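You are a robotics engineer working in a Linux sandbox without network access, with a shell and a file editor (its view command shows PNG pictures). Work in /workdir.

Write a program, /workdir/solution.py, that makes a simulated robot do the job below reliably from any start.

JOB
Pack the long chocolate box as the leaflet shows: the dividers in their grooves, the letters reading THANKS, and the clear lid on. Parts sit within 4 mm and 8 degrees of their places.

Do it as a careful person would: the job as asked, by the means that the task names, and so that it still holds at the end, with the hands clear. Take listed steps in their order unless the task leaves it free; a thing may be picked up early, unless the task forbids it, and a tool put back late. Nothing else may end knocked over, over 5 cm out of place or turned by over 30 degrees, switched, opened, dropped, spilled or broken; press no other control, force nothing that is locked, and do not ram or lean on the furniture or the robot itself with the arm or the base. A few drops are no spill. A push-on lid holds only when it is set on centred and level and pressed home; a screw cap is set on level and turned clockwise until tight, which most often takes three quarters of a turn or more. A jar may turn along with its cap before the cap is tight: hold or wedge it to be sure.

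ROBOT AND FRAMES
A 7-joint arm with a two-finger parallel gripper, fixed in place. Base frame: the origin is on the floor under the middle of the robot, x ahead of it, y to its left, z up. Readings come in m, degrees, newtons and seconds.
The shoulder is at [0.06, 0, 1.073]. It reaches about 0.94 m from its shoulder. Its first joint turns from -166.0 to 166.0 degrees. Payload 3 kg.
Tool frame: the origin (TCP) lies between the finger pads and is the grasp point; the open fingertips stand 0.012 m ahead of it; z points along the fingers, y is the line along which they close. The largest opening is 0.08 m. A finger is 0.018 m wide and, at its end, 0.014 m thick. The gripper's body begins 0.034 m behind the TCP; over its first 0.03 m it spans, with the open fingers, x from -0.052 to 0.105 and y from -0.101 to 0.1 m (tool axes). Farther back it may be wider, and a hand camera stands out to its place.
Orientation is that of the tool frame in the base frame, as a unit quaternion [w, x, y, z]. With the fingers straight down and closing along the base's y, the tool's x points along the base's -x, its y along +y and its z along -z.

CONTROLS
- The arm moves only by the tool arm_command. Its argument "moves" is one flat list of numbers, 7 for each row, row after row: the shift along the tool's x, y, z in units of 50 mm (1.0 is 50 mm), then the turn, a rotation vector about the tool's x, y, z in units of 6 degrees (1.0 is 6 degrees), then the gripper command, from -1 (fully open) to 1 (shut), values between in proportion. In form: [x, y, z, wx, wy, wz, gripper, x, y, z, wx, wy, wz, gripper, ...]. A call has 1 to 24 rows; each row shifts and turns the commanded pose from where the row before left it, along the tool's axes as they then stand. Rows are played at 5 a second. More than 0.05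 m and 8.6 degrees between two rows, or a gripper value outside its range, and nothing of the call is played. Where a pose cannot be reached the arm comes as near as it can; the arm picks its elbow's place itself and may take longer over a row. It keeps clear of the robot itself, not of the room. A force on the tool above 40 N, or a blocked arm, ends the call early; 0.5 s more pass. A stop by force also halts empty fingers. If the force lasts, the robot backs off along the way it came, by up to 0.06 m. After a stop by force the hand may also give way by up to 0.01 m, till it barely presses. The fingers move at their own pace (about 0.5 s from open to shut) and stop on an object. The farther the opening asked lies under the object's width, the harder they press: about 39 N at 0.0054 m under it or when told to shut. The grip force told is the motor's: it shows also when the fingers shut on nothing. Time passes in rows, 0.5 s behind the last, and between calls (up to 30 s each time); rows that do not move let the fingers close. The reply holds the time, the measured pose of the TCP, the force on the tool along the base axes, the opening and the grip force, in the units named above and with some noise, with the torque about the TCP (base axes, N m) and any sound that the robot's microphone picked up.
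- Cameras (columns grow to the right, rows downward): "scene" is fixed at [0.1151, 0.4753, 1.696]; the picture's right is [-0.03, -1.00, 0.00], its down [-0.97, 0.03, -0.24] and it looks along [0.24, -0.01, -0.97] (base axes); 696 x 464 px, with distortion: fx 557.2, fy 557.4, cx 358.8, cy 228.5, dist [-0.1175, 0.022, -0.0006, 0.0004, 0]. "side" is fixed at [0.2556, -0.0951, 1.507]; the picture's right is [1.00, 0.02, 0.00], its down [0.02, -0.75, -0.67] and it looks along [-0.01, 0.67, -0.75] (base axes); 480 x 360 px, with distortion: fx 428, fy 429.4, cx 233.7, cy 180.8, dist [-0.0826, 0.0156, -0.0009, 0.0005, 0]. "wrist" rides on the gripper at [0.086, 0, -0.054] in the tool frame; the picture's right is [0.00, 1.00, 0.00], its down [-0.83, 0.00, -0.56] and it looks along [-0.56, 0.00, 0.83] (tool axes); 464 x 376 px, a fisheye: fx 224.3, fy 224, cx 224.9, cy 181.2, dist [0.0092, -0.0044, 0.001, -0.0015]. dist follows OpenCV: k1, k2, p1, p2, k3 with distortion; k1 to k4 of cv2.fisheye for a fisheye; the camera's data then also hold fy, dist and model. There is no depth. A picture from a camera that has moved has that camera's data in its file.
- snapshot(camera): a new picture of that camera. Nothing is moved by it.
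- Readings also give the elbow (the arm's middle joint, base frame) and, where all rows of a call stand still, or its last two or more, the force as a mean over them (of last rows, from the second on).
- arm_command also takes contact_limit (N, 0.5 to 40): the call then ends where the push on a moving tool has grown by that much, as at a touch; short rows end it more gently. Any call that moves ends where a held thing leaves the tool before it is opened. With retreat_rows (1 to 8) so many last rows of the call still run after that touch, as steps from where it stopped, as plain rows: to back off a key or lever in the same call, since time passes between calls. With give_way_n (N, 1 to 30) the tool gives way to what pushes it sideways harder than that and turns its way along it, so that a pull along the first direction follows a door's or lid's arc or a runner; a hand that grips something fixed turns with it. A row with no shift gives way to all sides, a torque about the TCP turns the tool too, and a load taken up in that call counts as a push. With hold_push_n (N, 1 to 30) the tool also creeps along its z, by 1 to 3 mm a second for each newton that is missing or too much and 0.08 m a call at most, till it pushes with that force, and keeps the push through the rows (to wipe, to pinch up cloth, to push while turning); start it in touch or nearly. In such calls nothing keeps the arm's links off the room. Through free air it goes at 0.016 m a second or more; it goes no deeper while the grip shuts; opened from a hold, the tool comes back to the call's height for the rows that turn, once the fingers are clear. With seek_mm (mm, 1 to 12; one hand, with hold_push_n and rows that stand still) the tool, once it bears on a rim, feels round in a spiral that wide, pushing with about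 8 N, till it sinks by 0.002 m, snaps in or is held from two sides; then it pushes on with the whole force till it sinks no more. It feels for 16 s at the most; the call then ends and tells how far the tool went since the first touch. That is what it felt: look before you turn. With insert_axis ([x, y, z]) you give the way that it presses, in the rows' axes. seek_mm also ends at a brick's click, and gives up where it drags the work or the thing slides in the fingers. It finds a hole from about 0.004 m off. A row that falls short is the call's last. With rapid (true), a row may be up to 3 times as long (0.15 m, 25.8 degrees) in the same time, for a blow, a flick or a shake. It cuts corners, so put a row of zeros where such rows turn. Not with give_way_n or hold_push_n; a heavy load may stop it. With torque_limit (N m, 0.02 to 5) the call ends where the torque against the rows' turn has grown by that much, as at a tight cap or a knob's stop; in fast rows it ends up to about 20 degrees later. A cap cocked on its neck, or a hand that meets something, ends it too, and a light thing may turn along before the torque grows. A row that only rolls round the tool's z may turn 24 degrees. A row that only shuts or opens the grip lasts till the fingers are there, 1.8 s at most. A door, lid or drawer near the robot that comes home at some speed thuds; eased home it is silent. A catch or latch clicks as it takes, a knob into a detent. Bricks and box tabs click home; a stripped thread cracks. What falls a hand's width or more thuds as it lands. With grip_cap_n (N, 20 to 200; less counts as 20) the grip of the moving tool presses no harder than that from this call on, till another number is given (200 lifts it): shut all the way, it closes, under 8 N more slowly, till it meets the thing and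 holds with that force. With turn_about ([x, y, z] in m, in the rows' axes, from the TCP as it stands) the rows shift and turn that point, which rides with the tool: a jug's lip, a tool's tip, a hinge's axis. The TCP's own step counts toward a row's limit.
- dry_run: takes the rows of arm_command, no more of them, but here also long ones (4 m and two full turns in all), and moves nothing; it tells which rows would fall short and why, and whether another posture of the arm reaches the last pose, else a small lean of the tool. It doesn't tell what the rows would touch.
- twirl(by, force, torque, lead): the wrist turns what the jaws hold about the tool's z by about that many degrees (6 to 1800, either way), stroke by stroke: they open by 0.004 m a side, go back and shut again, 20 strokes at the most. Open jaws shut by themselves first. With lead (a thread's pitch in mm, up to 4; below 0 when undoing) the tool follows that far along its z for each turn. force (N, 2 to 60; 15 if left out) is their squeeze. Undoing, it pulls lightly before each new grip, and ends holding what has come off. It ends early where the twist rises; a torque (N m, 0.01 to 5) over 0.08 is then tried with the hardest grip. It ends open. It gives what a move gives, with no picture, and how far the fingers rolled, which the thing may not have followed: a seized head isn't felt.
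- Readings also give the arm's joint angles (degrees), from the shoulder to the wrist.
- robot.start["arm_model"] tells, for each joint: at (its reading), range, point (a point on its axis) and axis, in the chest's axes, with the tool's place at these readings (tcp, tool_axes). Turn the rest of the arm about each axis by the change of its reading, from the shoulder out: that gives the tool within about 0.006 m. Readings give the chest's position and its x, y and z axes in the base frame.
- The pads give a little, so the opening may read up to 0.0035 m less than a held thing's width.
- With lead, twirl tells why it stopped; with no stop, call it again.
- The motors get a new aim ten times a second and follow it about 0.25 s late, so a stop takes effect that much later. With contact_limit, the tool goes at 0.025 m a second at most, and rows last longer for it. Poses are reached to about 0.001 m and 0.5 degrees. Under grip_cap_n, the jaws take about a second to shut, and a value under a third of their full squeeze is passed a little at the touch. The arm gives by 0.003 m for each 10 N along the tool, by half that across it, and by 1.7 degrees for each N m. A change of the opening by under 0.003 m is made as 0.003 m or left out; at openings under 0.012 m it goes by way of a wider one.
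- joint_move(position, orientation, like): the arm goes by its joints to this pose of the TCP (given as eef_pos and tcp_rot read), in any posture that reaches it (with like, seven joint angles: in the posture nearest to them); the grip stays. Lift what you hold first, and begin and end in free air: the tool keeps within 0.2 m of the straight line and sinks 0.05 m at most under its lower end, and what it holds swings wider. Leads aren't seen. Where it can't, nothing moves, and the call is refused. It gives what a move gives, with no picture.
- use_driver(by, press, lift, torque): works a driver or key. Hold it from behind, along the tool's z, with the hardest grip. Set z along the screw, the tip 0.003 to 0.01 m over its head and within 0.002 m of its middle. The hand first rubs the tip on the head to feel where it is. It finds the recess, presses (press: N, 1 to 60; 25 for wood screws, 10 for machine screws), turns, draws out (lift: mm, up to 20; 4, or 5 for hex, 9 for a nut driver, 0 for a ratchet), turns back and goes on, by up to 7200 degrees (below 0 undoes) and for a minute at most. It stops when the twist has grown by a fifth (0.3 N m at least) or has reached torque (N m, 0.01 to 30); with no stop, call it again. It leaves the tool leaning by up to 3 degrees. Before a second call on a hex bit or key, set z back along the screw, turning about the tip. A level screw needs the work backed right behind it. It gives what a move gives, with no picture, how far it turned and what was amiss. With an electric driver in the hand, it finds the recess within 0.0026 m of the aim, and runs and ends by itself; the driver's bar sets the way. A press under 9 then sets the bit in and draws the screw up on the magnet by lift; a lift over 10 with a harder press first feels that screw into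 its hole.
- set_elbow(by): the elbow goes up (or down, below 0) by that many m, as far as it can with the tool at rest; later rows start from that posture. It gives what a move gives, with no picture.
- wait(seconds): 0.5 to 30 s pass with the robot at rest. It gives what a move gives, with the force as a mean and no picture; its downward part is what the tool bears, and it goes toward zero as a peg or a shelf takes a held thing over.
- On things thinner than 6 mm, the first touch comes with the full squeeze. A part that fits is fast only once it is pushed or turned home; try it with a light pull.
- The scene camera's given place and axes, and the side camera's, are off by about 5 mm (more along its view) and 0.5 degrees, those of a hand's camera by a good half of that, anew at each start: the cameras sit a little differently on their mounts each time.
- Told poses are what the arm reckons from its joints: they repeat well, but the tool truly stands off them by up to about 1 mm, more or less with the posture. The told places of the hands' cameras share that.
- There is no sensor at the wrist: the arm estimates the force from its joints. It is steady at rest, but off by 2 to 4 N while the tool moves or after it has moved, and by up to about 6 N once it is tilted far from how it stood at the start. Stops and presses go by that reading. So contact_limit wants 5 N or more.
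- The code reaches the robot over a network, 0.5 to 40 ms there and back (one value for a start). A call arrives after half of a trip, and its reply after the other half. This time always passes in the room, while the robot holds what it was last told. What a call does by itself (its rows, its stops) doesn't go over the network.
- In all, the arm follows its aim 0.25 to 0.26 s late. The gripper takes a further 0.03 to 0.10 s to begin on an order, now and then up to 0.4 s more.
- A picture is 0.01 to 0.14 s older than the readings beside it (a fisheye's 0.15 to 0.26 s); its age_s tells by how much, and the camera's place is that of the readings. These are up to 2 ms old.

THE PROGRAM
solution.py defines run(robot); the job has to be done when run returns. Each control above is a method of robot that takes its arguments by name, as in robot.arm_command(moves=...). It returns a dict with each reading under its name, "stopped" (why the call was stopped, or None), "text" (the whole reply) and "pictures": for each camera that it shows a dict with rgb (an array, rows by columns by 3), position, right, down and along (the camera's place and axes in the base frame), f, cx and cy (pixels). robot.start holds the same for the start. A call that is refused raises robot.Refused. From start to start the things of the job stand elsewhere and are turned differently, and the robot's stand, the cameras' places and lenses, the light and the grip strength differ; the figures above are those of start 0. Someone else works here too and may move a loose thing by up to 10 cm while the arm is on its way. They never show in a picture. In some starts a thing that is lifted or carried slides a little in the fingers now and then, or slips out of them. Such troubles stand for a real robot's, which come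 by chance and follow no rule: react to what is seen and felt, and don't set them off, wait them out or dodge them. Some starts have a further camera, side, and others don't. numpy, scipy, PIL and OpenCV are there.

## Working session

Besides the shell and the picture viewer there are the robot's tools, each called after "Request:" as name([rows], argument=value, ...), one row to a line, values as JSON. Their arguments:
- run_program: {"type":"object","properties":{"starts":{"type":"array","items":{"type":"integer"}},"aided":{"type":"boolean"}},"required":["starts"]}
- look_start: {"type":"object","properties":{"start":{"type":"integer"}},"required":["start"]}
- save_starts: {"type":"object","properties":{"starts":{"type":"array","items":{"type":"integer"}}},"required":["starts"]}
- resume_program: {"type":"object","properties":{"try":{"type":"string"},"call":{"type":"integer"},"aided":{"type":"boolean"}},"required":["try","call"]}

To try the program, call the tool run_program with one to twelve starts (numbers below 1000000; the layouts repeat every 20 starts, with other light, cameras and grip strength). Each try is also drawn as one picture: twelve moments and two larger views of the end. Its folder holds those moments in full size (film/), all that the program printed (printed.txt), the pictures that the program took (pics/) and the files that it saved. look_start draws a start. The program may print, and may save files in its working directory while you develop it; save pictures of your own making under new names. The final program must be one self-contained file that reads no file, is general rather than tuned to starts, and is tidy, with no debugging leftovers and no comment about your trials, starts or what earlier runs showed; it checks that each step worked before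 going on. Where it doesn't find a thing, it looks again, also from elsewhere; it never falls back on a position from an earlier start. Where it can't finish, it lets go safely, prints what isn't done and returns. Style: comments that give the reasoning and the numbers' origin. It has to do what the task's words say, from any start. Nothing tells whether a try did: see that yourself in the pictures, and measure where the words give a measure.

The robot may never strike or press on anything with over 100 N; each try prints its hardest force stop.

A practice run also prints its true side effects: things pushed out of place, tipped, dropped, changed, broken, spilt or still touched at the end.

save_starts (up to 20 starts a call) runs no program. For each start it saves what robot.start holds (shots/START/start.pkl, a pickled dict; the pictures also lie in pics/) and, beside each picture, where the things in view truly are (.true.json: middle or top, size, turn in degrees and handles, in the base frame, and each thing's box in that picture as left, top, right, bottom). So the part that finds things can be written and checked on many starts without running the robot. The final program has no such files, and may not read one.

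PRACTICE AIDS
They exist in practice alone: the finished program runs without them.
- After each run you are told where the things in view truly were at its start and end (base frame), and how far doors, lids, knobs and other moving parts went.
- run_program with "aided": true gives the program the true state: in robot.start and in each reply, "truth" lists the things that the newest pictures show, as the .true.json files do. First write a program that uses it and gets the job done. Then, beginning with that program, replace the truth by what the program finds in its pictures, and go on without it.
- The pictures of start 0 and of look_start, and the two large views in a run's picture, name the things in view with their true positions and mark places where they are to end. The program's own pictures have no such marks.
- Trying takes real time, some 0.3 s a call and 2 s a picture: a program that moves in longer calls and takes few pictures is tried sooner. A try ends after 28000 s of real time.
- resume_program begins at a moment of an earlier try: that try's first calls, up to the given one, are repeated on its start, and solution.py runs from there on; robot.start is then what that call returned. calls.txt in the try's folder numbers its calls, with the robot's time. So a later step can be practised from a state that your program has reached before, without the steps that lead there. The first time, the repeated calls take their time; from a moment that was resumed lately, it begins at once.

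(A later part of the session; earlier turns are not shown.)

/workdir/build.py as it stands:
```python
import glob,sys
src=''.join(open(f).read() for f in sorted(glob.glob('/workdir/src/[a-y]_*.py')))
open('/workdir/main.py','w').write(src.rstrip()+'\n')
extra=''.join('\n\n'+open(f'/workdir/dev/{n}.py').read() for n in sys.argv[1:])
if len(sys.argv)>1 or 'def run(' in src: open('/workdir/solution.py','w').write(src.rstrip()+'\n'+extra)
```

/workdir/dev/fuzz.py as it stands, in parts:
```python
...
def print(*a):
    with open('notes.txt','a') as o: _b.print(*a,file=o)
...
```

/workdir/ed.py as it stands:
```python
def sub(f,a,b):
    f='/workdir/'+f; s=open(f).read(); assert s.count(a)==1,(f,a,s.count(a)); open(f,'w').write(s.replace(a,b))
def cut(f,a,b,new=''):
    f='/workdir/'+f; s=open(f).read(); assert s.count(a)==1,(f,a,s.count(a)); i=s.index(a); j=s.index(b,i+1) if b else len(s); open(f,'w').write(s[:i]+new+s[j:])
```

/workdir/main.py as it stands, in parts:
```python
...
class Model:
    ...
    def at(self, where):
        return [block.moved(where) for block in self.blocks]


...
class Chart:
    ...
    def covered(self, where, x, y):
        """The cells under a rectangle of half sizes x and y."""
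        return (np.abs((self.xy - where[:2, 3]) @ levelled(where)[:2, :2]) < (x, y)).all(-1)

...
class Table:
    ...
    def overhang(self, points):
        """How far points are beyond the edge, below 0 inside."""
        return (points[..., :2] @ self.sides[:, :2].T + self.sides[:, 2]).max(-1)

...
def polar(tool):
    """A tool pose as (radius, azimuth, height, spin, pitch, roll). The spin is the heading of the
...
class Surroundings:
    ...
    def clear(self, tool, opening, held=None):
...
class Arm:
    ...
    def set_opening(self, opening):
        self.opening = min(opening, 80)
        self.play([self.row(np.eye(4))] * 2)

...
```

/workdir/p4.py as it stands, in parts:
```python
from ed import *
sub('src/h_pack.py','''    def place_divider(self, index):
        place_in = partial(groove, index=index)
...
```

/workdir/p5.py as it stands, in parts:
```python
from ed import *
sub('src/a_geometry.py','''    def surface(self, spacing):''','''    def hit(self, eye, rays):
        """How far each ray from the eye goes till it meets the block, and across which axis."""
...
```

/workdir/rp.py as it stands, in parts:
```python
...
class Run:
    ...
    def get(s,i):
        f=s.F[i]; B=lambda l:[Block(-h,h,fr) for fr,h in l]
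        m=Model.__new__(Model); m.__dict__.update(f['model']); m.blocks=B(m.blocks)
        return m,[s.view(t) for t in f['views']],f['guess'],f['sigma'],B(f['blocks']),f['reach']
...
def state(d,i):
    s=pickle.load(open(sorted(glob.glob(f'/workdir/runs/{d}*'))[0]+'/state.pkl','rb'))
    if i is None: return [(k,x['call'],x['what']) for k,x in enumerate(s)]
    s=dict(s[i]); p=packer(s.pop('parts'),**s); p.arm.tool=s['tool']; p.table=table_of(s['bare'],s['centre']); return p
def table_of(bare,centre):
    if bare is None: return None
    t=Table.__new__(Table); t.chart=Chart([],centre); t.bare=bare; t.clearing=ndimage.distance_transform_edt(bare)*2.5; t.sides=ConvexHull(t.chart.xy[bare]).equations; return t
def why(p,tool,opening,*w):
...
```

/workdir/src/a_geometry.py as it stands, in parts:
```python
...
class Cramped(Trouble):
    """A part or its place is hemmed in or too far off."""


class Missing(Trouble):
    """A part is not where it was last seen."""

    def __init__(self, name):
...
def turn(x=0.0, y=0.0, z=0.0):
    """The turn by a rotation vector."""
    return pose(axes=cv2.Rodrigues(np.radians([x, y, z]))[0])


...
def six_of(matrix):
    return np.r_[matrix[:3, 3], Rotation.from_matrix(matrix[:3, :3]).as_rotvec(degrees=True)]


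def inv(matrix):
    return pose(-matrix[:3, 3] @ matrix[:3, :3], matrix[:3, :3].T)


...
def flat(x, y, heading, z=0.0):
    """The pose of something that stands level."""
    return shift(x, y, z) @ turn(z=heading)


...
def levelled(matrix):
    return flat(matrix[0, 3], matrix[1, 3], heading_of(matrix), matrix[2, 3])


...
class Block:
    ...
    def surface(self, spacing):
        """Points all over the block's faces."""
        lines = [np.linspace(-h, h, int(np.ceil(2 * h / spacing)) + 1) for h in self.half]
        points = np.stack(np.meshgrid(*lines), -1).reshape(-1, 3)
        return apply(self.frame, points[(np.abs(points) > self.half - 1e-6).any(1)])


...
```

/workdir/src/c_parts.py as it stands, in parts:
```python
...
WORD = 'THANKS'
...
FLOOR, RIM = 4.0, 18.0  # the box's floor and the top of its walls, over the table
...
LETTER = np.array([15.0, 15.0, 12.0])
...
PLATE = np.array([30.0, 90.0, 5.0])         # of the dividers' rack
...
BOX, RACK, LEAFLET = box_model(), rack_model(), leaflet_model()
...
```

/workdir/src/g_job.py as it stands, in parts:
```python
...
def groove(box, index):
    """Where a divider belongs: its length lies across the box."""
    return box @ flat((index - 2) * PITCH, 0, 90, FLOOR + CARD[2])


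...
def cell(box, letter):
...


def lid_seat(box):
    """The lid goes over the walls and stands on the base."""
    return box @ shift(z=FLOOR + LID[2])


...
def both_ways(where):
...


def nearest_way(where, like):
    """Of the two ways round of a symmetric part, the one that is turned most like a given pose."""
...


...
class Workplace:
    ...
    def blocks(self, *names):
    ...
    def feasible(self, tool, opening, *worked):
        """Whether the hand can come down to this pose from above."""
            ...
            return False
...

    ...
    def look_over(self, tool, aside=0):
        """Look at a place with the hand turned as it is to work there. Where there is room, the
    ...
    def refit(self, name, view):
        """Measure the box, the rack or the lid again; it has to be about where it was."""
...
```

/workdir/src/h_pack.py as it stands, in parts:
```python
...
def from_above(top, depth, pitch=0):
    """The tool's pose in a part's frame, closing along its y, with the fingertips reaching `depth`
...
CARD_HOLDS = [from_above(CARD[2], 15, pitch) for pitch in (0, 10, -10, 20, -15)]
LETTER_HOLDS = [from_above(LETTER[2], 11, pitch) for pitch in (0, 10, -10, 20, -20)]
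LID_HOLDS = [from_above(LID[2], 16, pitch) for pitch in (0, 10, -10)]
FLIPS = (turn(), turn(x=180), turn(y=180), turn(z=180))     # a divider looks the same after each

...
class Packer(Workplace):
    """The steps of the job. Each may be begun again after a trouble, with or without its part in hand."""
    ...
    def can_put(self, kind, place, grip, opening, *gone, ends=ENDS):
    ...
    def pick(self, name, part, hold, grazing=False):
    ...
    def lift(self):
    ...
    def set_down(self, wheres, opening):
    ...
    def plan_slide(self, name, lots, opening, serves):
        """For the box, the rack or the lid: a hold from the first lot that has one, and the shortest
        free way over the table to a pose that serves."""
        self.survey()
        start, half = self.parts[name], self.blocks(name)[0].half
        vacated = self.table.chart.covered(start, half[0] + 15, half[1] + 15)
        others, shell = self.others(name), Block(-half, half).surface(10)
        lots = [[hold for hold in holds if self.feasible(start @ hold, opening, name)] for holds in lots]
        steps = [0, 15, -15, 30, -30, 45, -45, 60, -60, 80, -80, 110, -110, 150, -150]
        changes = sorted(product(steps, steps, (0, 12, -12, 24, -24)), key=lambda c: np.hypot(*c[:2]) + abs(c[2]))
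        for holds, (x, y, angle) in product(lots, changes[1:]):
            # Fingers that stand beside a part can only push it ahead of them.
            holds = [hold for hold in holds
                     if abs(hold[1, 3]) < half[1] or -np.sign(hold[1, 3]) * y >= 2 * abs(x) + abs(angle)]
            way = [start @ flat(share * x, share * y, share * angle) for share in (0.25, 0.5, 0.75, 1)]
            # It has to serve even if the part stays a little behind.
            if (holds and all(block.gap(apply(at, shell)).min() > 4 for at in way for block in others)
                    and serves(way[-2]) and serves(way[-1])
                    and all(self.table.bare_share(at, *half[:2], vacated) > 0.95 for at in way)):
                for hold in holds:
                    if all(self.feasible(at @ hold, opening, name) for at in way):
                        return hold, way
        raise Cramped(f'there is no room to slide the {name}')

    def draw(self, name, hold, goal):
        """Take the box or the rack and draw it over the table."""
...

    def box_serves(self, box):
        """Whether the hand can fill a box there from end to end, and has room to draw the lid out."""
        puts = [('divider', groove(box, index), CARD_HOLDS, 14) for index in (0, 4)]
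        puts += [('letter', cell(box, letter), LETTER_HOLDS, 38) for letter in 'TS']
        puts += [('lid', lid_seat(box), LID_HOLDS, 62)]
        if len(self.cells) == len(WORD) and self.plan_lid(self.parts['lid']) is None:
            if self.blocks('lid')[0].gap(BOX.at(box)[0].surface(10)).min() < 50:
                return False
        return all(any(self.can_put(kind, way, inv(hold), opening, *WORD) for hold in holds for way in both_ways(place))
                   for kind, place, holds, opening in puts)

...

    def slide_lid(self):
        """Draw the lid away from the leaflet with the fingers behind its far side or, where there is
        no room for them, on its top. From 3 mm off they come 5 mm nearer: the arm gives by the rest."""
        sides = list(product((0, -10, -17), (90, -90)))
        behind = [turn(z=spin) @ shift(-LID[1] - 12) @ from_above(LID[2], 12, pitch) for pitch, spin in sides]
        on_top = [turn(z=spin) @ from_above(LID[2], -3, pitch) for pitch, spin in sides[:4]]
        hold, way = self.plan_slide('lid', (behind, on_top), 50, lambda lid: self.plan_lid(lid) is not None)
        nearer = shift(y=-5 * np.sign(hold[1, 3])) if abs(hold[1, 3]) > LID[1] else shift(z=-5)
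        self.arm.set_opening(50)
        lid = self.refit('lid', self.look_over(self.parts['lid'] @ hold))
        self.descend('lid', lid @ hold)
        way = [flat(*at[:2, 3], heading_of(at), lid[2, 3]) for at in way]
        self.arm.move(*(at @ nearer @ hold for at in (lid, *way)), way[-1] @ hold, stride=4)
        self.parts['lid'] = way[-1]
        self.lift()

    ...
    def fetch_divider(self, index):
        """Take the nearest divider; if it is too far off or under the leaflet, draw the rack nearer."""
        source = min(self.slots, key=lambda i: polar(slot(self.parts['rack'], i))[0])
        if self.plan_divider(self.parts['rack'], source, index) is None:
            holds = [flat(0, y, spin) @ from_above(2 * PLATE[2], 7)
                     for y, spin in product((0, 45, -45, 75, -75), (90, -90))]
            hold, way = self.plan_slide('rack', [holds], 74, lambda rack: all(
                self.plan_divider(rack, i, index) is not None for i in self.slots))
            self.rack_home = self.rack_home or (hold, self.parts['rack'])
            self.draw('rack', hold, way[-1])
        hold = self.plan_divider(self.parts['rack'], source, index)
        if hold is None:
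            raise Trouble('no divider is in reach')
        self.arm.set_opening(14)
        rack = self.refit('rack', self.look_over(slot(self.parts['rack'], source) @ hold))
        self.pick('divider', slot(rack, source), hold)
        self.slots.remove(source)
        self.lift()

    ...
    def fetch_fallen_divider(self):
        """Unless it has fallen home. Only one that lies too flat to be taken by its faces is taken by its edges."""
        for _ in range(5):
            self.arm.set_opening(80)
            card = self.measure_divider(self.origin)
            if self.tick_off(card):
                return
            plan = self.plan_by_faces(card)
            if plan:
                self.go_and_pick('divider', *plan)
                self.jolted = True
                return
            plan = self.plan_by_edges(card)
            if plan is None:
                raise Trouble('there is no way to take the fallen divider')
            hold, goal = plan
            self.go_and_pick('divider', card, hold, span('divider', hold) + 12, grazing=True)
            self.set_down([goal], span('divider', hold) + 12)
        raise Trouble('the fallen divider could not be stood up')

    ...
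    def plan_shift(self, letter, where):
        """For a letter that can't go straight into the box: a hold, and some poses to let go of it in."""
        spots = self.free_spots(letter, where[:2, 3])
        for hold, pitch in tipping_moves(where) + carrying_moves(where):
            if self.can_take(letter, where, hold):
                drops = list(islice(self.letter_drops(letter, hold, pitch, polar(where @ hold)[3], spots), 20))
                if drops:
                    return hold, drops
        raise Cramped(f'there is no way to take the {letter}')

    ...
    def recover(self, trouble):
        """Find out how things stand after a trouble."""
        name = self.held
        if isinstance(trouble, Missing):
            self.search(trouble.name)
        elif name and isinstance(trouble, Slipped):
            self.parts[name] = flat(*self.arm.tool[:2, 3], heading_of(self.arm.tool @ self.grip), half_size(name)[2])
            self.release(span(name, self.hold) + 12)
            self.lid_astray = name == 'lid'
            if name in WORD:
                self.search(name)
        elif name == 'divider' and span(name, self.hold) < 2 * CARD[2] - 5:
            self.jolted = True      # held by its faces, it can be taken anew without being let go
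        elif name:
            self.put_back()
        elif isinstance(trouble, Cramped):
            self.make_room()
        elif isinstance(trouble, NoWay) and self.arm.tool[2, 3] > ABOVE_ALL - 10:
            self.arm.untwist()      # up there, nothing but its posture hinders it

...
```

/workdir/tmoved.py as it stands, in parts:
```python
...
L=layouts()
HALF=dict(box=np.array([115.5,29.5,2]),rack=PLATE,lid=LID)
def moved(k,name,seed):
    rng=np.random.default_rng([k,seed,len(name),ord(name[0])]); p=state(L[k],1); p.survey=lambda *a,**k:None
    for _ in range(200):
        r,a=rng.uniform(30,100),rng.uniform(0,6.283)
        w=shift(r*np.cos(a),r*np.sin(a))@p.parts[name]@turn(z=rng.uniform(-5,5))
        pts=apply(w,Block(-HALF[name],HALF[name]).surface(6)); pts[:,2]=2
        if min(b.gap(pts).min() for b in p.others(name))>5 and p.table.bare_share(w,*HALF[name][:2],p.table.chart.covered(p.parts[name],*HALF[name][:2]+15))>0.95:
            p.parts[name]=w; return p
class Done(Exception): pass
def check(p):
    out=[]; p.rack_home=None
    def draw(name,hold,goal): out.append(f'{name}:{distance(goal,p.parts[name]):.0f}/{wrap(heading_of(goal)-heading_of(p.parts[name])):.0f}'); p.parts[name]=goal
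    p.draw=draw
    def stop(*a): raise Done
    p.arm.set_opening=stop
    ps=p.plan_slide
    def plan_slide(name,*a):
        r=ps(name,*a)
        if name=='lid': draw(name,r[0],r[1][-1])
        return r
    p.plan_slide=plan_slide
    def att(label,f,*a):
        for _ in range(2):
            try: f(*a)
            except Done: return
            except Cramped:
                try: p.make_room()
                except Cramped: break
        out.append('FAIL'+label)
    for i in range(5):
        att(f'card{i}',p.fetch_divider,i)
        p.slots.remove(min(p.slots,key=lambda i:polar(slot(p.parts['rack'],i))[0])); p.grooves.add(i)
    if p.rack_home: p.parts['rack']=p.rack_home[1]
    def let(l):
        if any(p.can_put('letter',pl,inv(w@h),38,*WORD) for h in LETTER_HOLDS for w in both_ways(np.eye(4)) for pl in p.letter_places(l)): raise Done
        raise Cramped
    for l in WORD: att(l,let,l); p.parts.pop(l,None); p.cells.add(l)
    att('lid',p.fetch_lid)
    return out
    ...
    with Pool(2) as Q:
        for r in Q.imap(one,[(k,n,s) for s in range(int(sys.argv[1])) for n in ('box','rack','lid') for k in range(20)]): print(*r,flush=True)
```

```bash
cd /workdir && python - <<'E'
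from ed import *
sub('tmoved.py',"            p.parts[name]=w; return p","            clear(p,name); p.parts[name]=w; return p")
sub('tmoved.py',"def moved(k","""def clear(p,name):
    if name in p.parts: p.table=table_of(p.table.bare|p.table.chart.covered(p.parts[name],*HALF.get(name,LETTER+8)[:2]+14)&(p.table.overhang(p.table.chart.xy)<0),p.centre)
def moved(k""")
sub('tmoved.py',"p.parts[name]=goal","clear(p,name); p.parts[name]=goal")
sub('tmoved.py',"att(l,let,l); p.parts.pop","att(l,let,l); clear(p,l); p.parts.pop")
sub('tmoved.py',"[(k,n,s) for s in range(int(sys.argv[1])) for n in ('box','rack','lid') for k in range(20)]","[eval(l[:l.index(')')+1]) for l in open(sys.argv[1]) if 'FAIL' in l or 'box:' in l] if '.' in sys.argv[1] else [(k,n,s) for s in range(int(sys.argv[1]),int(sys.argv[2])) for n in ('box','rack','lid') for k in range(20)]")
E
OMP_NUM_THREADS=1 timeout 560 python tmoved.py moved.txt
```

```text
(12, 'box', 1) [-362.0, -174.0, -81.0] 788 ['box:34/-12', 'lid:30/0'] 18
(11, 'box', 3) [128.0, -146.0, 2.0] 584 ['box:45/0', 'lid:15/0'] 4
(8, 'lid', 3) [0.0, -66.0, -1.0] 787 ['rack:45/0', 'box:30/0', 'lid:30/0'] 4
(9, 'lid', 3) [101.0, -55.0, 9.0] 663 ['lid:92/-12'] 3
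(12, 'box', 4) [-421.0, -246.0, -83.0] 780 ['box:21/0', 'lid:30/0'] 27
(17, 'box', 4) [75.0, -209.0, -87.0] 559 ['box:60/0', 'lid:30/0'] 4
(11, 'box', 5) [113.0, -137.0, 4.0] 598 ['box:60/0', 'lid:15/0'] 4
(12, 'box', 5) [-343.0, -179.0, -81.0] 771 ['box:0/-24', 'lid:30/0'] 16
(12, 'box', 6) [-325.0, -178.0, -77.0] 760 ['box:21/0', 'lid:30/0'] 17
(14, 'box', 6) [-36.0, -146.0, -13.0] 721 ['rack:15/0', 'lid:64/-12'] 3
(8, 'lid', 6) [94.0, -60.0, 8.0] 775 ['rack:0/-24', 'lid:81/0'] 3
(3, 'box', 7) [-51.0, -359.0, 1.0] 253 ['box:60/12', 'lid:30/0'] 3
(14, 'rack', 7) [-213.0, -127.0, -12.0] 824 ['rack:47/-24', 'lid:47/0'] 5
(18, 'rack', 7) [-143.0, -117.0, 12.0] 673 ['rack:15/24', 'box:47/0', 'lid:45/0'] 4
(8, 'lid', 8) [68.0, -74.0, 2.0] 764 ['rack:0/-24', 'box:45/0', 'lid:15/0'] 5
(14, 'lid', 8) [122.0, -35.0, 2.0] 783 ['rack:0/-12', 'lid:67/0'] 2
(2, 'box', 9) [-288.0, -168.0, -72.0] 786 ['box:34/-12', 'lid:45/0'] 18
(12, 'box', 9) [-433.0, -270.0, -78.0] 774 ['box:21/0', 'lid:30/0'] 27
(14, 'rack', 9) [-311.0, -175.0, -15.0] 846 ['FAILcard2', 'FAILcard3', 'FAILcard4', 'lid:47/0'] 1
(3, 'box', 10) [-52.0, -322.0, 4.0] 281 ['box:15/0', 'lid:30/0'] 1
(7, 'box', 10) [50.0, -145.0, -10.0] 625 ['rack:30/-12', 'lid:153/-12'] 4
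(8, 'box', 10) [0.0, -149.0, 6.0] 707 ['rack:0/-24', 'box:60/0'] 4
(12, 'box', 10) [-375.0, -223.0, -80.0] 762 ['box:0/-12', 'lid:30/0'] 25
(0, 'rack', 10) [-131.0, -106.0, -5.0] 730 ['FAILcard3', 'FAILcard4', 'lid:15/0'] 1
(14, 'rack', 10) [-260.0, -113.0, -12.0] 862 ['FAILcard1', 'FAILcard2', 'FAILcard3', 'FAILcard4', 'lid:47/0'] 2
(14, 'box', 11) [20.0, -138.0, -15.0] 708 ['rack:0/-12', 'box:42/12', 'lid:45/0'] 4
(14, 'rack', 11) [-212.0, -111.0, -15.0] 836 ['FAILcard2', 'FAILcard3', 'FAILcard4', 'lid:47/0'] 2
(2, 'box', 12) [-307.0, -198.0, -75.0] 781 ['box:21/-12', 'lid:45/0'] 18
(11, 'box', 12) [26.0, -151.0, 3.0] 618 ['lid:151/0'] 3
(8, 'lid', 12) [83.0, -59.0, -1.0] 777 ['rack:0/-24', 'box:30/0', 'lid:30/0'] 6
(9, 'lid', 12) [119.0, -49.0, 7.0] 662 ['box:30/0', 'lid:45/0'] 5
```

```bash
cd /workdir && cat > t.py <<'E'
from tmoved import *
for a in ((14,'rack',9),(0,'rack',10),(14,'rack',10),(14,'rack',11)):
    p=moved(*a); r=p.parts['rack']; print(a)
    for y,pitch in product((-45,-75,-81),(0,-15,15)):
        print('  ',y,pitch,[ (int(polar(r@h)[0]),int(polar(r@h)[3]),why(p,r@h,74,'rack')) for spin in (90,-90) for h in [flat(0,y,spin)@from_above(10,7,pitch)]])
E
python t.py
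```

```text
(14, 'rack', 9)
   -45 0 [(822, 300, 'reach'), (822, 120, 'reach')]
   -45 -15 [(822, 300, 'reach'), (822, 120, 'reach')]
   -45 15 [(822, 300, 'reach'), (822, 120, 'reach')]
   -75 0 [(807, 298, 'reach'), (807, 118, 'reach')]
   -75 -15 [(807, 298, 'rack+reach'), (807, 118, '')]
   -75 15 [(807, 298, ''), (807, 118, 'reach')]
   -81 0 [(804, 298, 'reach'), (804, 118, 'reach')]
   -81 -15 [(804, 298, 'reach'), (804, 118, '')]
   -81 15 [(804, 298, ''), (804, 118, 'reach')]
(0, 'rack', 10)
   -45 0 [(692, 325, 'box'), (692, 145, 'box')]
   -45 -15 [(692, 325, 'box'), (692, 145, 'box')]
   -45 15 [(692, 325, 'box'), (692, 145, 'box')]
   -75 0 [(667, 324, 'box'), (667, 144, 'box')]
   -75 -15 [(667, 324, 'box+rack'), (667, 144, 'box')]
   -75 15 [(667, 324, 'box'), (667, 144, 'box')]
   -81 0 [(662, 323, 'box'), (662, 143, 'box')]
   -81 -15 [(662, 323, 'box'), (662, 143, 'box')]
   -81 15 [(662, 323, 'box'), (662, 143, 'box')]
(14, 'rack', 10)
   -45 0 [(832, 309, 'reach'), (832, 129, 'reach')]
   -45 -15 [(832, 309, 'reach'), (832, 129, 'reach')]
   -45 15 [(832, 309, 'reach'), (832, 129, 'reach')]
   -75 0 [(814, 307, 'reach'), (814, 127, 'reach')]
   -75 -15 [(814, 307, 'rack+reach'), (814, 127, '')]
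   -75 15 [(814, 307, ''), (814, 127, 'reach')]
   -81 0 [(810, 307, 'reach'), (810, 127, 'reach')]
   -81 -15 [(810, 307, 'reach'), (810, 127, '')]
   -81 15 [(810, 307, ''), (810, 127, 'reach')]
(14, 'rack', 11)
   -45 0 [(806, 309, 'reach'), (806, 129, 'reach')]
   -45 -15 [(806, 309, 'reach'), (806, 129, '')]
   -45 15 [(806, 309, ''), (806, 129, 'reach')]
   -75 0 [(788, 307, 'reach'), (788, 127, 'reach')]
   -75 -15 [(788, 307, 'rack+reach'), (788, 127, '')]
   -75 15 [(788, 307, ''), (788, 127, 'reach')]
   -81 0 [(784, 307, ''), (784, 127, '')]
   -81 -15 [(784, 307, 'reach'), (784, 127, '')]
   -81 15 [(784, 307, ''), (784, 127, 'reach')]
```

```bash
cd /workdir && python - <<'E'
from ed import *
sub('src/a_geometry.py','''    """A part or its place is hemmed in or too far off."""
''','''    """A part or its place is hemmed in or too far off."""

    def __init__(self, name):
        super().__init__(f'there is no way to move the {name}')
        self.name = name
''')
f='src/h_pack.py'
sub(f,"raise Cramped(f'there is no room to slide the {name}')","raise Cramped(name)")
sub(f,"raise Cramped(f'there is no way to take the {letter}')","raise Cramped(letter)")
cut(f,'    def box_serves(self','    def slide_lid(self','''    def can_fill(self, box):
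        """Whether the hand can pack a box that stands there, from end to end."""
        puts = [('divider', groove(box, index), CARD_HOLDS, 14) for index in (0, 4)]
        puts += [('letter', cell(box, letter), LETTER_HOLDS, 38) for letter in 'TS']
        puts += [('lid', lid_seat(box), LID_HOLDS, 62)]
        return all(any(self.can_put(kind, way, inv(hold), opening, *WORD) for hold in holds for way in both_ways(place))
                   for kind, place, holds, opening in puts)

    def make_room(self, name):
        """Draw the box back if someone has pushed it out of reach, or so near the rack or the lid
        that these can't be drawn out: that takes 50 mm."""
        def serves(box):
            gap = self.blocks(name)[0].gap(BOX.at(box)[0].surface(10)).min()
            return (name in WORD or gap > 50) and self.can_fill(box)

        if not serves(self.parts['box']):
            with suppress(Cramped):
                hold, way = self.plan_slide('box', [BOX_HOLDS], 58, serves)
                self.draw('box', hold, way[-1])

''')
sub(f,"self.make_room()","self.make_room(trouble.name)")
sub(f,'''            holds = [flat(0, y, spin) @ from_above(2 * PLATE[2], 7)
                     for y, spin in product((0, 45, -45, 75, -75), (90, -90))]
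            hold, way = self.plan_slide('rack', [holds], 74''','''            hold, way = self.plan_slide('rack', [RACK_HOLDS], 74''')
sub(f,'''FLIPS = (turn()''','''BOX_HOLDS = [flat(x, 0, spin) @ from_above(RIM, 10) for x, spin in product((0, 53, -53, 89, -89), (0, 180))]
RACK_HOLDS = [flat(0, y, spin) @ from_above(2 * PLATE[2], 7, pitch)
              for pitch, y, spin in product((0, 15, -15), (0, 45, -45, 78, -78), (90, -90))]
FLIPS = (turn()''')
sub('tmoved.py',"""            except Cramped:
                try: p.make_room()
                except Cramped: break""","""            except Cramped as c: p.make_room(c.name)""")
sub('tmoved.py',"raise Cramped\n","raise Cramped(l)\n")
E
python build.py log; OMP_NUM_THREADS=1 timeout 560 python tmoved.py moved.txt | grep -v "'box', "
```

```text
(8, 'lid', 3) [0.0, -66.0, -1.0] 787 ['rack:45/0', 'box:30/0', 'lid:30/0'] 4
(9, 'lid', 3) [101.0, -55.0, 9.0] 663 ['lid:92/-12'] 3
(8, 'lid', 6) [94.0, -60.0, 8.0] 775 ['rack:0/-24', 'lid:81/0'] 3
(14, 'rack', 7) [-213.0, -127.0, -12.0] 824 ['rack:47/-24', 'lid:47/0'] 5
(18, 'rack', 7) [-143.0, -117.0, 12.0] 673 ['rack:15/24', 'box:47/0', 'lid:45/0'] 4
(8, 'lid', 8) [68.0, -74.0, 2.0] 764 ['rack:0/-24', 'box:45/0', 'lid:15/0'] 6
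(14, 'lid', 8) [122.0, -35.0, 2.0] 783 ['rack:0/-12', 'lid:67/0'] 2
(14, 'rack', 9) [-311.0, -175.0, -15.0] 846 ['rack:64/-12', 'lid:47/0'] 5
(0, 'rack', 10) [-131.0, -106.0, -5.0] 730 ['rack:67/24', 'lid:15/0'] 4
(14, 'rack', 10) [-260.0, -113.0, -12.0] 862 ['rack:85/-24', 'lid:47/0'] 8
(14, 'rack', 11) [-212.0, -111.0, -15.0] 836 ['rack:62/-24', 'lid:47/0'] 4
(8, 'lid', 12) [83.0, -59.0, -1.0] 777 ['rack:0/-24', 'box:30/0', 'lid:30/0'] 5
(9, 'lid', 12) [119.0, -49.0, 7.0] 662 ['box:30/0', 'lid:45/0'] 5
```

```bash
cd /workdir && OMP_NUM_THREADS=1 timeout 570 python tmoved.py 13 40 > moved2.txt; wc -l moved2.txt; grep "FAIL\|box:" moved2.txt; cat dev/fuzz.py | head -50
```

```text
822 moved2.txt
(14, 'box', 13) [-24.0, -141.0, -11.0] 722 ['rack:0/-12', 'box:30/12', 'lid:45/0'] 4
(16, 'box', 13) [-99.0, -147.0, 1.0] 490 ['box:64/0', 'lid:30/0'] 5
(8, 'lid', 13) [3.0, -93.0, 3.0] 760 ['rack:45/0', 'box:60/0'] 3
(12, 'box', 14) [-412.0, -215.0, -78.0] 794 ['box:54/0', 'lid:30/0'] 20
(16, 'box', 14) [-104.0, -150.0, 1.0] 488 ['box:67/0', 'lid:30/0'] 5
(8, 'lid', 14) [1.0, -73.0, -1.0] 779 ['rack:45/0', 'box:45/0', 'lid:15/0'] 4
(8, 'box', 15) [33.0, -143.0, 4.0] 704 ['rack:0/-24', 'FAILlid'] 5
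(12, 'box', 15) [-342.0, -164.0, -77.0] 782 ['box:21/-24', 'lid:30/0'] 18
(14, 'box', 15) [-37.0, -137.0, -8.0] 730 ['rack:15/0', 'box:45/0', 'lid:45/0'] 5
(8, 'lid', 15) [64.0, -90.0, 1.0] 749 ['rack:0/-24', 'FAILlid'] 7
(2, 'box', 16) [-316.0, -223.0, -81.0] 771 ['box:0/-12', 'lid:45/0'] 25
(12, 'box', 16) [-304.0, -171.0, -79.0] 753 ['box:0/-12', 'lid:30/0'] 17
(14, 'box', 16) [-32.0, -125.0, -11.0] 739 ['rack:15/0', 'box:45/12', 'lid:45/0'] 4
(8, 'lid', 16) [89.0, -90.0, 2.0] 745 ['rack:0/-24', 'FAILlid'] 7
(3, 'box', 17) [-56.0, -347.0, 7.0] 265 ['box:62/0', 'lid:30/0'] 2
(8, 'box', 17) [15.0, -147.0, 1.0] 705 ['rack:0/-24', 'FAILlid'] 5
(16, 'box', 17) [-105.0, -153.0, 1.0] 486 ['box:45/-24', 'lid:30/0'] 5
(3, 'box', 18) [-56.0, -349.0, 2.0] 264 ['box:45/0', 'lid:30/0'] 2
(3, 'box', 19) [-58.0, -345.0, 1.0] 268 ['box:45/0', 'lid:30/0'] 1
(8, 'lid', 19) [59.0, -66.0, -1.0] 773 ['rack:0/-24', 'box:30/0', 'lid:30/0'] 5
(12, 'box', 20) [-388.0, -225.0, -75.0] 770 ['box:0/-24', 'lid:30/0'] 18
(8, 'lid', 20) [102.0, -58.0, 5.0] 775 ['rack:0/-24', 'box:30/0', 'lid:30/0'] 5
(11, 'box', 21) [62.0, -137.0, 4.0] 616 ['FAILlid'] 4
(12, 'box', 21) [-324.0, -182.0, -76.0] 757 ['box:0/-12', 'lid:30/0'] 16
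(8, 'box', 23) [91.0, -140.0, 5.0] 696 ['rack:0/-24', 'box:60/0'] 3
(11, 'box', 23) [128.0, -141.0, 5.0] 589 ['box:60/0', 'lid:15/0'] 4
(8, 'lid', 23) [79.0, -60.0, -1.0] 777 ['rack:0/-24', 'box:30/0', 'lid:30/0'] 5
(11, 'box', 24) [147.0, -140.0, 1.0] 585 ['box:62/0', 'lid:15/0'] 4
(12, 'box', 24) [-392.0, -172.0, -80.0] 810 ['box:62/-12', 'lid:30/0'] 21
(11, 'box', 25) [75.0, -145.0, 0.0] 604 ['FAILlid'] 6
(12, 'box', 25) [-284.0, -158.0, -78.0] 749 ['box:0/-12', 'lid:30/0'] 14
(16, 'box', 25) [-97.0, -147.0, 4.0] 489 ['box:47/-24', 'lid:30/0'] 5
_P=[None]; _COUNT=[None]; _DATA=[]; _SEEN=set()
def _truths(robot,name):
    return [t for t in robot._r.snapshot(camera='wrist')['truth'] if name in t['name']]
_play=Arm.play
def _fplay(self,rows,**limits):
    p=_P[0]
    if _COUNT[0] is not None and p.held and self.opening==0:
        n=_COUNT[0]
        if n<len(rows):
            _COUNT[0]=None; g=1-min(self.width+12,80)/40
            _play(self,rows[:n]+[r[:6]+[g] for r in rows[n:n+1]],**limits); self.origin=self.tool
            print('  DROP',p.held,self.tool[:3,3].round(),'call',_CALL[0])
            return 'the held thing left the tool'
        _COUNT[0]-=len(rows)
    return _play(self,rows,**limits)
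Arm.play=_fplay
_lk2=Workplace.look
_LAST=[None]
class _R2(_R):
    def __getattr__(s,n):
        f=_R.__getattr__(s,n)
        def g(**k):
            r=f(**k)
            if n=='snapshot': _LAST[0]=r.get('truth'); _TR[_N[0]+1]=r.get('truth')
            if _CALL[0]>_LIM: raise SystemError('too many calls')
            return r
        return g
_TR={}; _LIM=3000
def _near(at,name='card divider'):
    T=[t for k in range(_N[0]-3,_N[0]+1) for t in _TR.get(k) or [] if t['name']==name]
    if not T: return None
    c=min(T,key=lambda t:np.linalg.norm(np.array(t['centre'])*1e3-(0,0,720)-at))
    return (np.array(c['centre'])*1e3-(0,0,720)-at).round(1).tolist(),c.get('tilt')
_md=Workplace.measure_divider
def _fmd(self,*a):
    e=dict(first=_N[0]+1,call=_CALL[0],parts=dict(self.parts),grooves=set(self.grooves),slots=set(self.slots),mount=self.mount); _DATA.append(e)
    try:
        c=e['card']=_md(self,*a); print('   card',apply(inv(self.parts['box']),c[:3,3]).round(),'lean',np.degrees(np.arcsin(c[2,1])).round(),'xup',np.degrees(np.arcsin(c[2,0])).round(),'pics',e['first'],_N[0],'miss',_near(c[:3,3]),_SC); _SC.clear(); return c
    finally: e['last']=_N[0]
Workplace.measure_divider=_fmd
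import builtins as _b
def print(*a):
    with open('notes.txt','a') as o: _b.print(*a,file=o)
def run(robot):
    np.set_printoptions(suppress=True,linewidth=200)
    open('trace.txt','w').close(); open('notes.txt','w').close()
    try: _main(_R2(robot))
    finally:
        for n,x in (('fits',_LOG),('state',_STATE),('data',_DATA),('truth',_TR)): _pk.dump(x,open(n+'.pkl','wb'))
_bo=best_of
```

```bash
cd /workdir && python - <<'E'
from ed import *
f='src/h_pack.py'
cut(f,'    def make_room(self','    def slide_lid(self','''    def make_room(self, name):
        """Draw the box back if someone has pushed it out of reach, or so near the rack or the lid
        that these can't be slid. They get 12 mm more each time; no slide needs more than 60."""
        def gap(box):
            return 99 if name in WORD else self.blocks(name)[0].gap(BOX.at(box)[0].surface(10)).min()

        def serves(box):
            return gap(box) > min(gap(self.parts['box']) + 12, 60) and self.can_fill(box)

        if not serves(self.parts['box']):
            with suppress(Cramped):
                hold, way = self.plan_slide('box', [BOX_HOLDS], 58, serves)
                self.draw('box', hold, way[-1])

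''')
sub(f,"steps = [0, 15, -15, 30, -30, 45, -45, 60, -60, 80, -80, 110, -110, 150, -150]","steps = [0, *(sign * size for size in (15, 22, 30, 45, 60, 80, 110, 150) for sign in (1, -1))]")
sub('tmoved.py',"for _ in range(2):\n            try: f","for _ in range(5):\n            try: f")
E
python build.py; OMP_NUM_THREADS=1 timeout 560 python tmoved.py moved2.txt; cat > t.py <<'E'
from tmoved import *
for k in range(20):
    p=state(L[k],1); p.survey=lambda *a,**k:None; print(k,check(p))
E
python t.py
```

```text
(14, 'box', 13) [-24.0, -141.0, -11.0] 722 ['rack:0/-12', 'box:22/0', 'lid:47/0'] 6
(16, 'box', 13) [-99.0, -147.0, 1.0] 490 ['box:22/-12', 'lid:22/0'] 6
(8, 'lid', 13) [3.0, -93.0, 3.0] 760 ['rack:45/0', 'box:22/0'] 4
(12, 'box', 14) [-412.0, -215.0, -78.0] 794 ['box:37/-12', 'lid:30/0'] 26
(16, 'box', 14) [-104.0, -150.0, 1.0] 488 ['box:22/-12', 'lid:22/0'] 7
(8, 'lid', 14) [1.0, -73.0, -1.0] 779 ['rack:45/0', 'box:22/0', 'lid:15/0'] 5
(8, 'box', 15) [33.0, -143.0, 4.0] 704 ['rack:0/-24', 'FAILlid'] 14
(12, 'box', 15) [-342.0, -164.0, -77.0] 782 ['box:21/-24', 'lid:30/0'] 21
(14, 'box', 15) [-37.0, -137.0, -8.0] 730 ['rack:15/0', 'box:22/0', 'lid:47/0'] 6
(8, 'lid', 15) [64.0, -90.0, 1.0] 749 ['rack:0/-24', 'FAILlid'] 21
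(2, 'box', 16) [-316.0, -223.0, -81.0] 771 ['box:0/-12', 'lid:45/0'] 32
(12, 'box', 16) [-304.0, -171.0, -79.0] 753 ['box:0/-12', 'lid:30/0'] 23
(14, 'box', 16) [-32.0, -125.0, -11.0] 739 ['rack:15/0', 'box:22/0', 'lid:75/-12'] 7
(8, 'lid', 16) [89.0, -90.0, 2.0] 745 ['rack:0/-24', 'FAILlid'] 22
(3, 'box', 17) [-56.0, -347.0, 7.0] 265 ['box:62/0', 'lid:30/0'] 3
(8, 'box', 17) [15.0, -147.0, 1.0] 705 ['rack:0/-24', 'FAILlid'] 16
(16, 'box', 17) [-105.0, -153.0, 1.0] 486 ['lid:112/0'] 5
(3, 'box', 18) [-56.0, -349.0, 2.0] 264 ['box:45/0', 'lid:30/0'] 2
(3, 'box', 19) [-58.0, -345.0, 1.0] 268 ['box:45/0', 'lid:30/0'] 2
(8, 'lid', 19) [59.0, -66.0, -1.0] 773 ['rack:0/-24', 'lid:64/0'] 3
(12, 'box', 20) [-388.0, -225.0, -75.0] 770 ['box:0/-24', 'lid:30/0'] 22
(8, 'lid', 20) [102.0, -58.0, 5.0] 775 ['rack:0/-24', 'lid:50/0'] 3
(11, 'box', 21) [62.0, -137.0, 4.0] 616 ['FAILlid'] 14
(12, 'box', 21) [-324.0, -182.0, -76.0] 757 ['box:0/-12', 'lid:30/0'] 24
(8, 'box', 23) [91.0, -140.0, 5.0] 696 ['rack:0/-24', 'box:22/0'] 4
(11, 'box', 23) [128.0, -141.0, 5.0] 589 ['box:22/0', 'lid:15/0'] 5
(8, 'lid', 23) [79.0, -60.0, -1.0] 777 ['rack:0/-24', 'box:22/0', 'lid:30/0'] 7
(11, 'box', 24) [147.0, -140.0, 1.0] 585 ['box:22/0', 'lid:15/0'] 5
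(12, 'box', 24) [-392.0, -172.0, -80.0] 810 ['box:62/-12', 'lid:30/0'] 29
(11, 'box', 25) [75.0, -145.0, 0.0] 604 ['FAILlid'] 21
(12, 'box', 25) [-284.0, -158.0, -78.0] 749 ['box:0/-12', 'lid:30/0'] 21
(16, 'box', 25) [-97.0, -147.0, 4.0] 489 ['box:15/-12', 'lid:22/0'] 6
0 ['rack:37/0', 'lid:15/0']
1 []
2 ['lid:45/0']
3 ['lid:30/0']
4 ['lid:22/0']
5 ['lid:15/0']
6 ['lid:15/0']
7 ['rack:34/0', 'lid:30/-12']
8 ['rack:0/-24']
9 ['lid:21/-12']
10 []
11 ['lid:15/0']
12 ['lid:30/0']
13 ['lid:30/12']
14 ['rack:0/-12', 'lid:47/0']
15 ['lid:30/0']
16 ['lid:22/0']
17 ['lid:30/0']
18 ['lid:47/24']
19 ['lid:30/0']
```

```bash
cd /workdir && cat > dev/cramp.py <<'E'
_CASES=[((98,-165),[('box',(37,-153,1)),('box',(128,-141,5))]),((-341,-236),[('box',(-362,-174,-81)),('box',(-392,-172,-80))]),((-14,-192),[('box',(-99,-147,1))]),((-44,-272),[('box',(-56,-349,2))]),
 ((-10,-168),[('rack',(-260,-113,-12)),('box',(-24,-141,-11))]),((65,-155),[('box',(91,-140,5))]),((65,-239),[('box',(75,-209,-87))]),((-217,-214),[('box',(-288,-168,-72))])]
_sv=Packer.survey; _DONE=[]
def survey(self,*a,**k):
    _sv(self,*a,**k)
    if _DONE: return
    _DONE.append(1); L=levelled(self.parts['leaflet']); at=(inv(L)@self.parts['box'])[:2,3]
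    cases=min(_CASES,key=lambda c:np.linalg.norm(at-c[0]))[1]
    name,to=cases[int(self.robot.start['joint angles'][0]>58)%len(cases)]
    start=self.parts[name]; goal=nearest_way(L@flat(*to),start); goal[2,3]=start[2,3]+0.5
    op=58 if name=='box' else 74
    hold=next(h for h in (BOX_HOLDS if name=='box' else RACK_HOLDS) if all(self.feasible(w@h,op,name) for w in (start,goal)))
    self.arm.set_opening(op); part=self.refit(name,self.look_over(start@hold)); self.pick(name,part,hold); self.lift(); self.set_down([goal],op)
    print('moved',name,to); _sv(self)
Packer.survey=survey
_ps=Packer.plan_slide
def plan_slide(self,name,*a):
    r=_ps(self,name,*a); print('slide',name,six_of(inv(self.parts[name])@r[1][-1]).round()[[0,1,5]]); return r
Packer.plan_slide=plan_slide
E
python build.py log cramp
```

```text
(no output)
```

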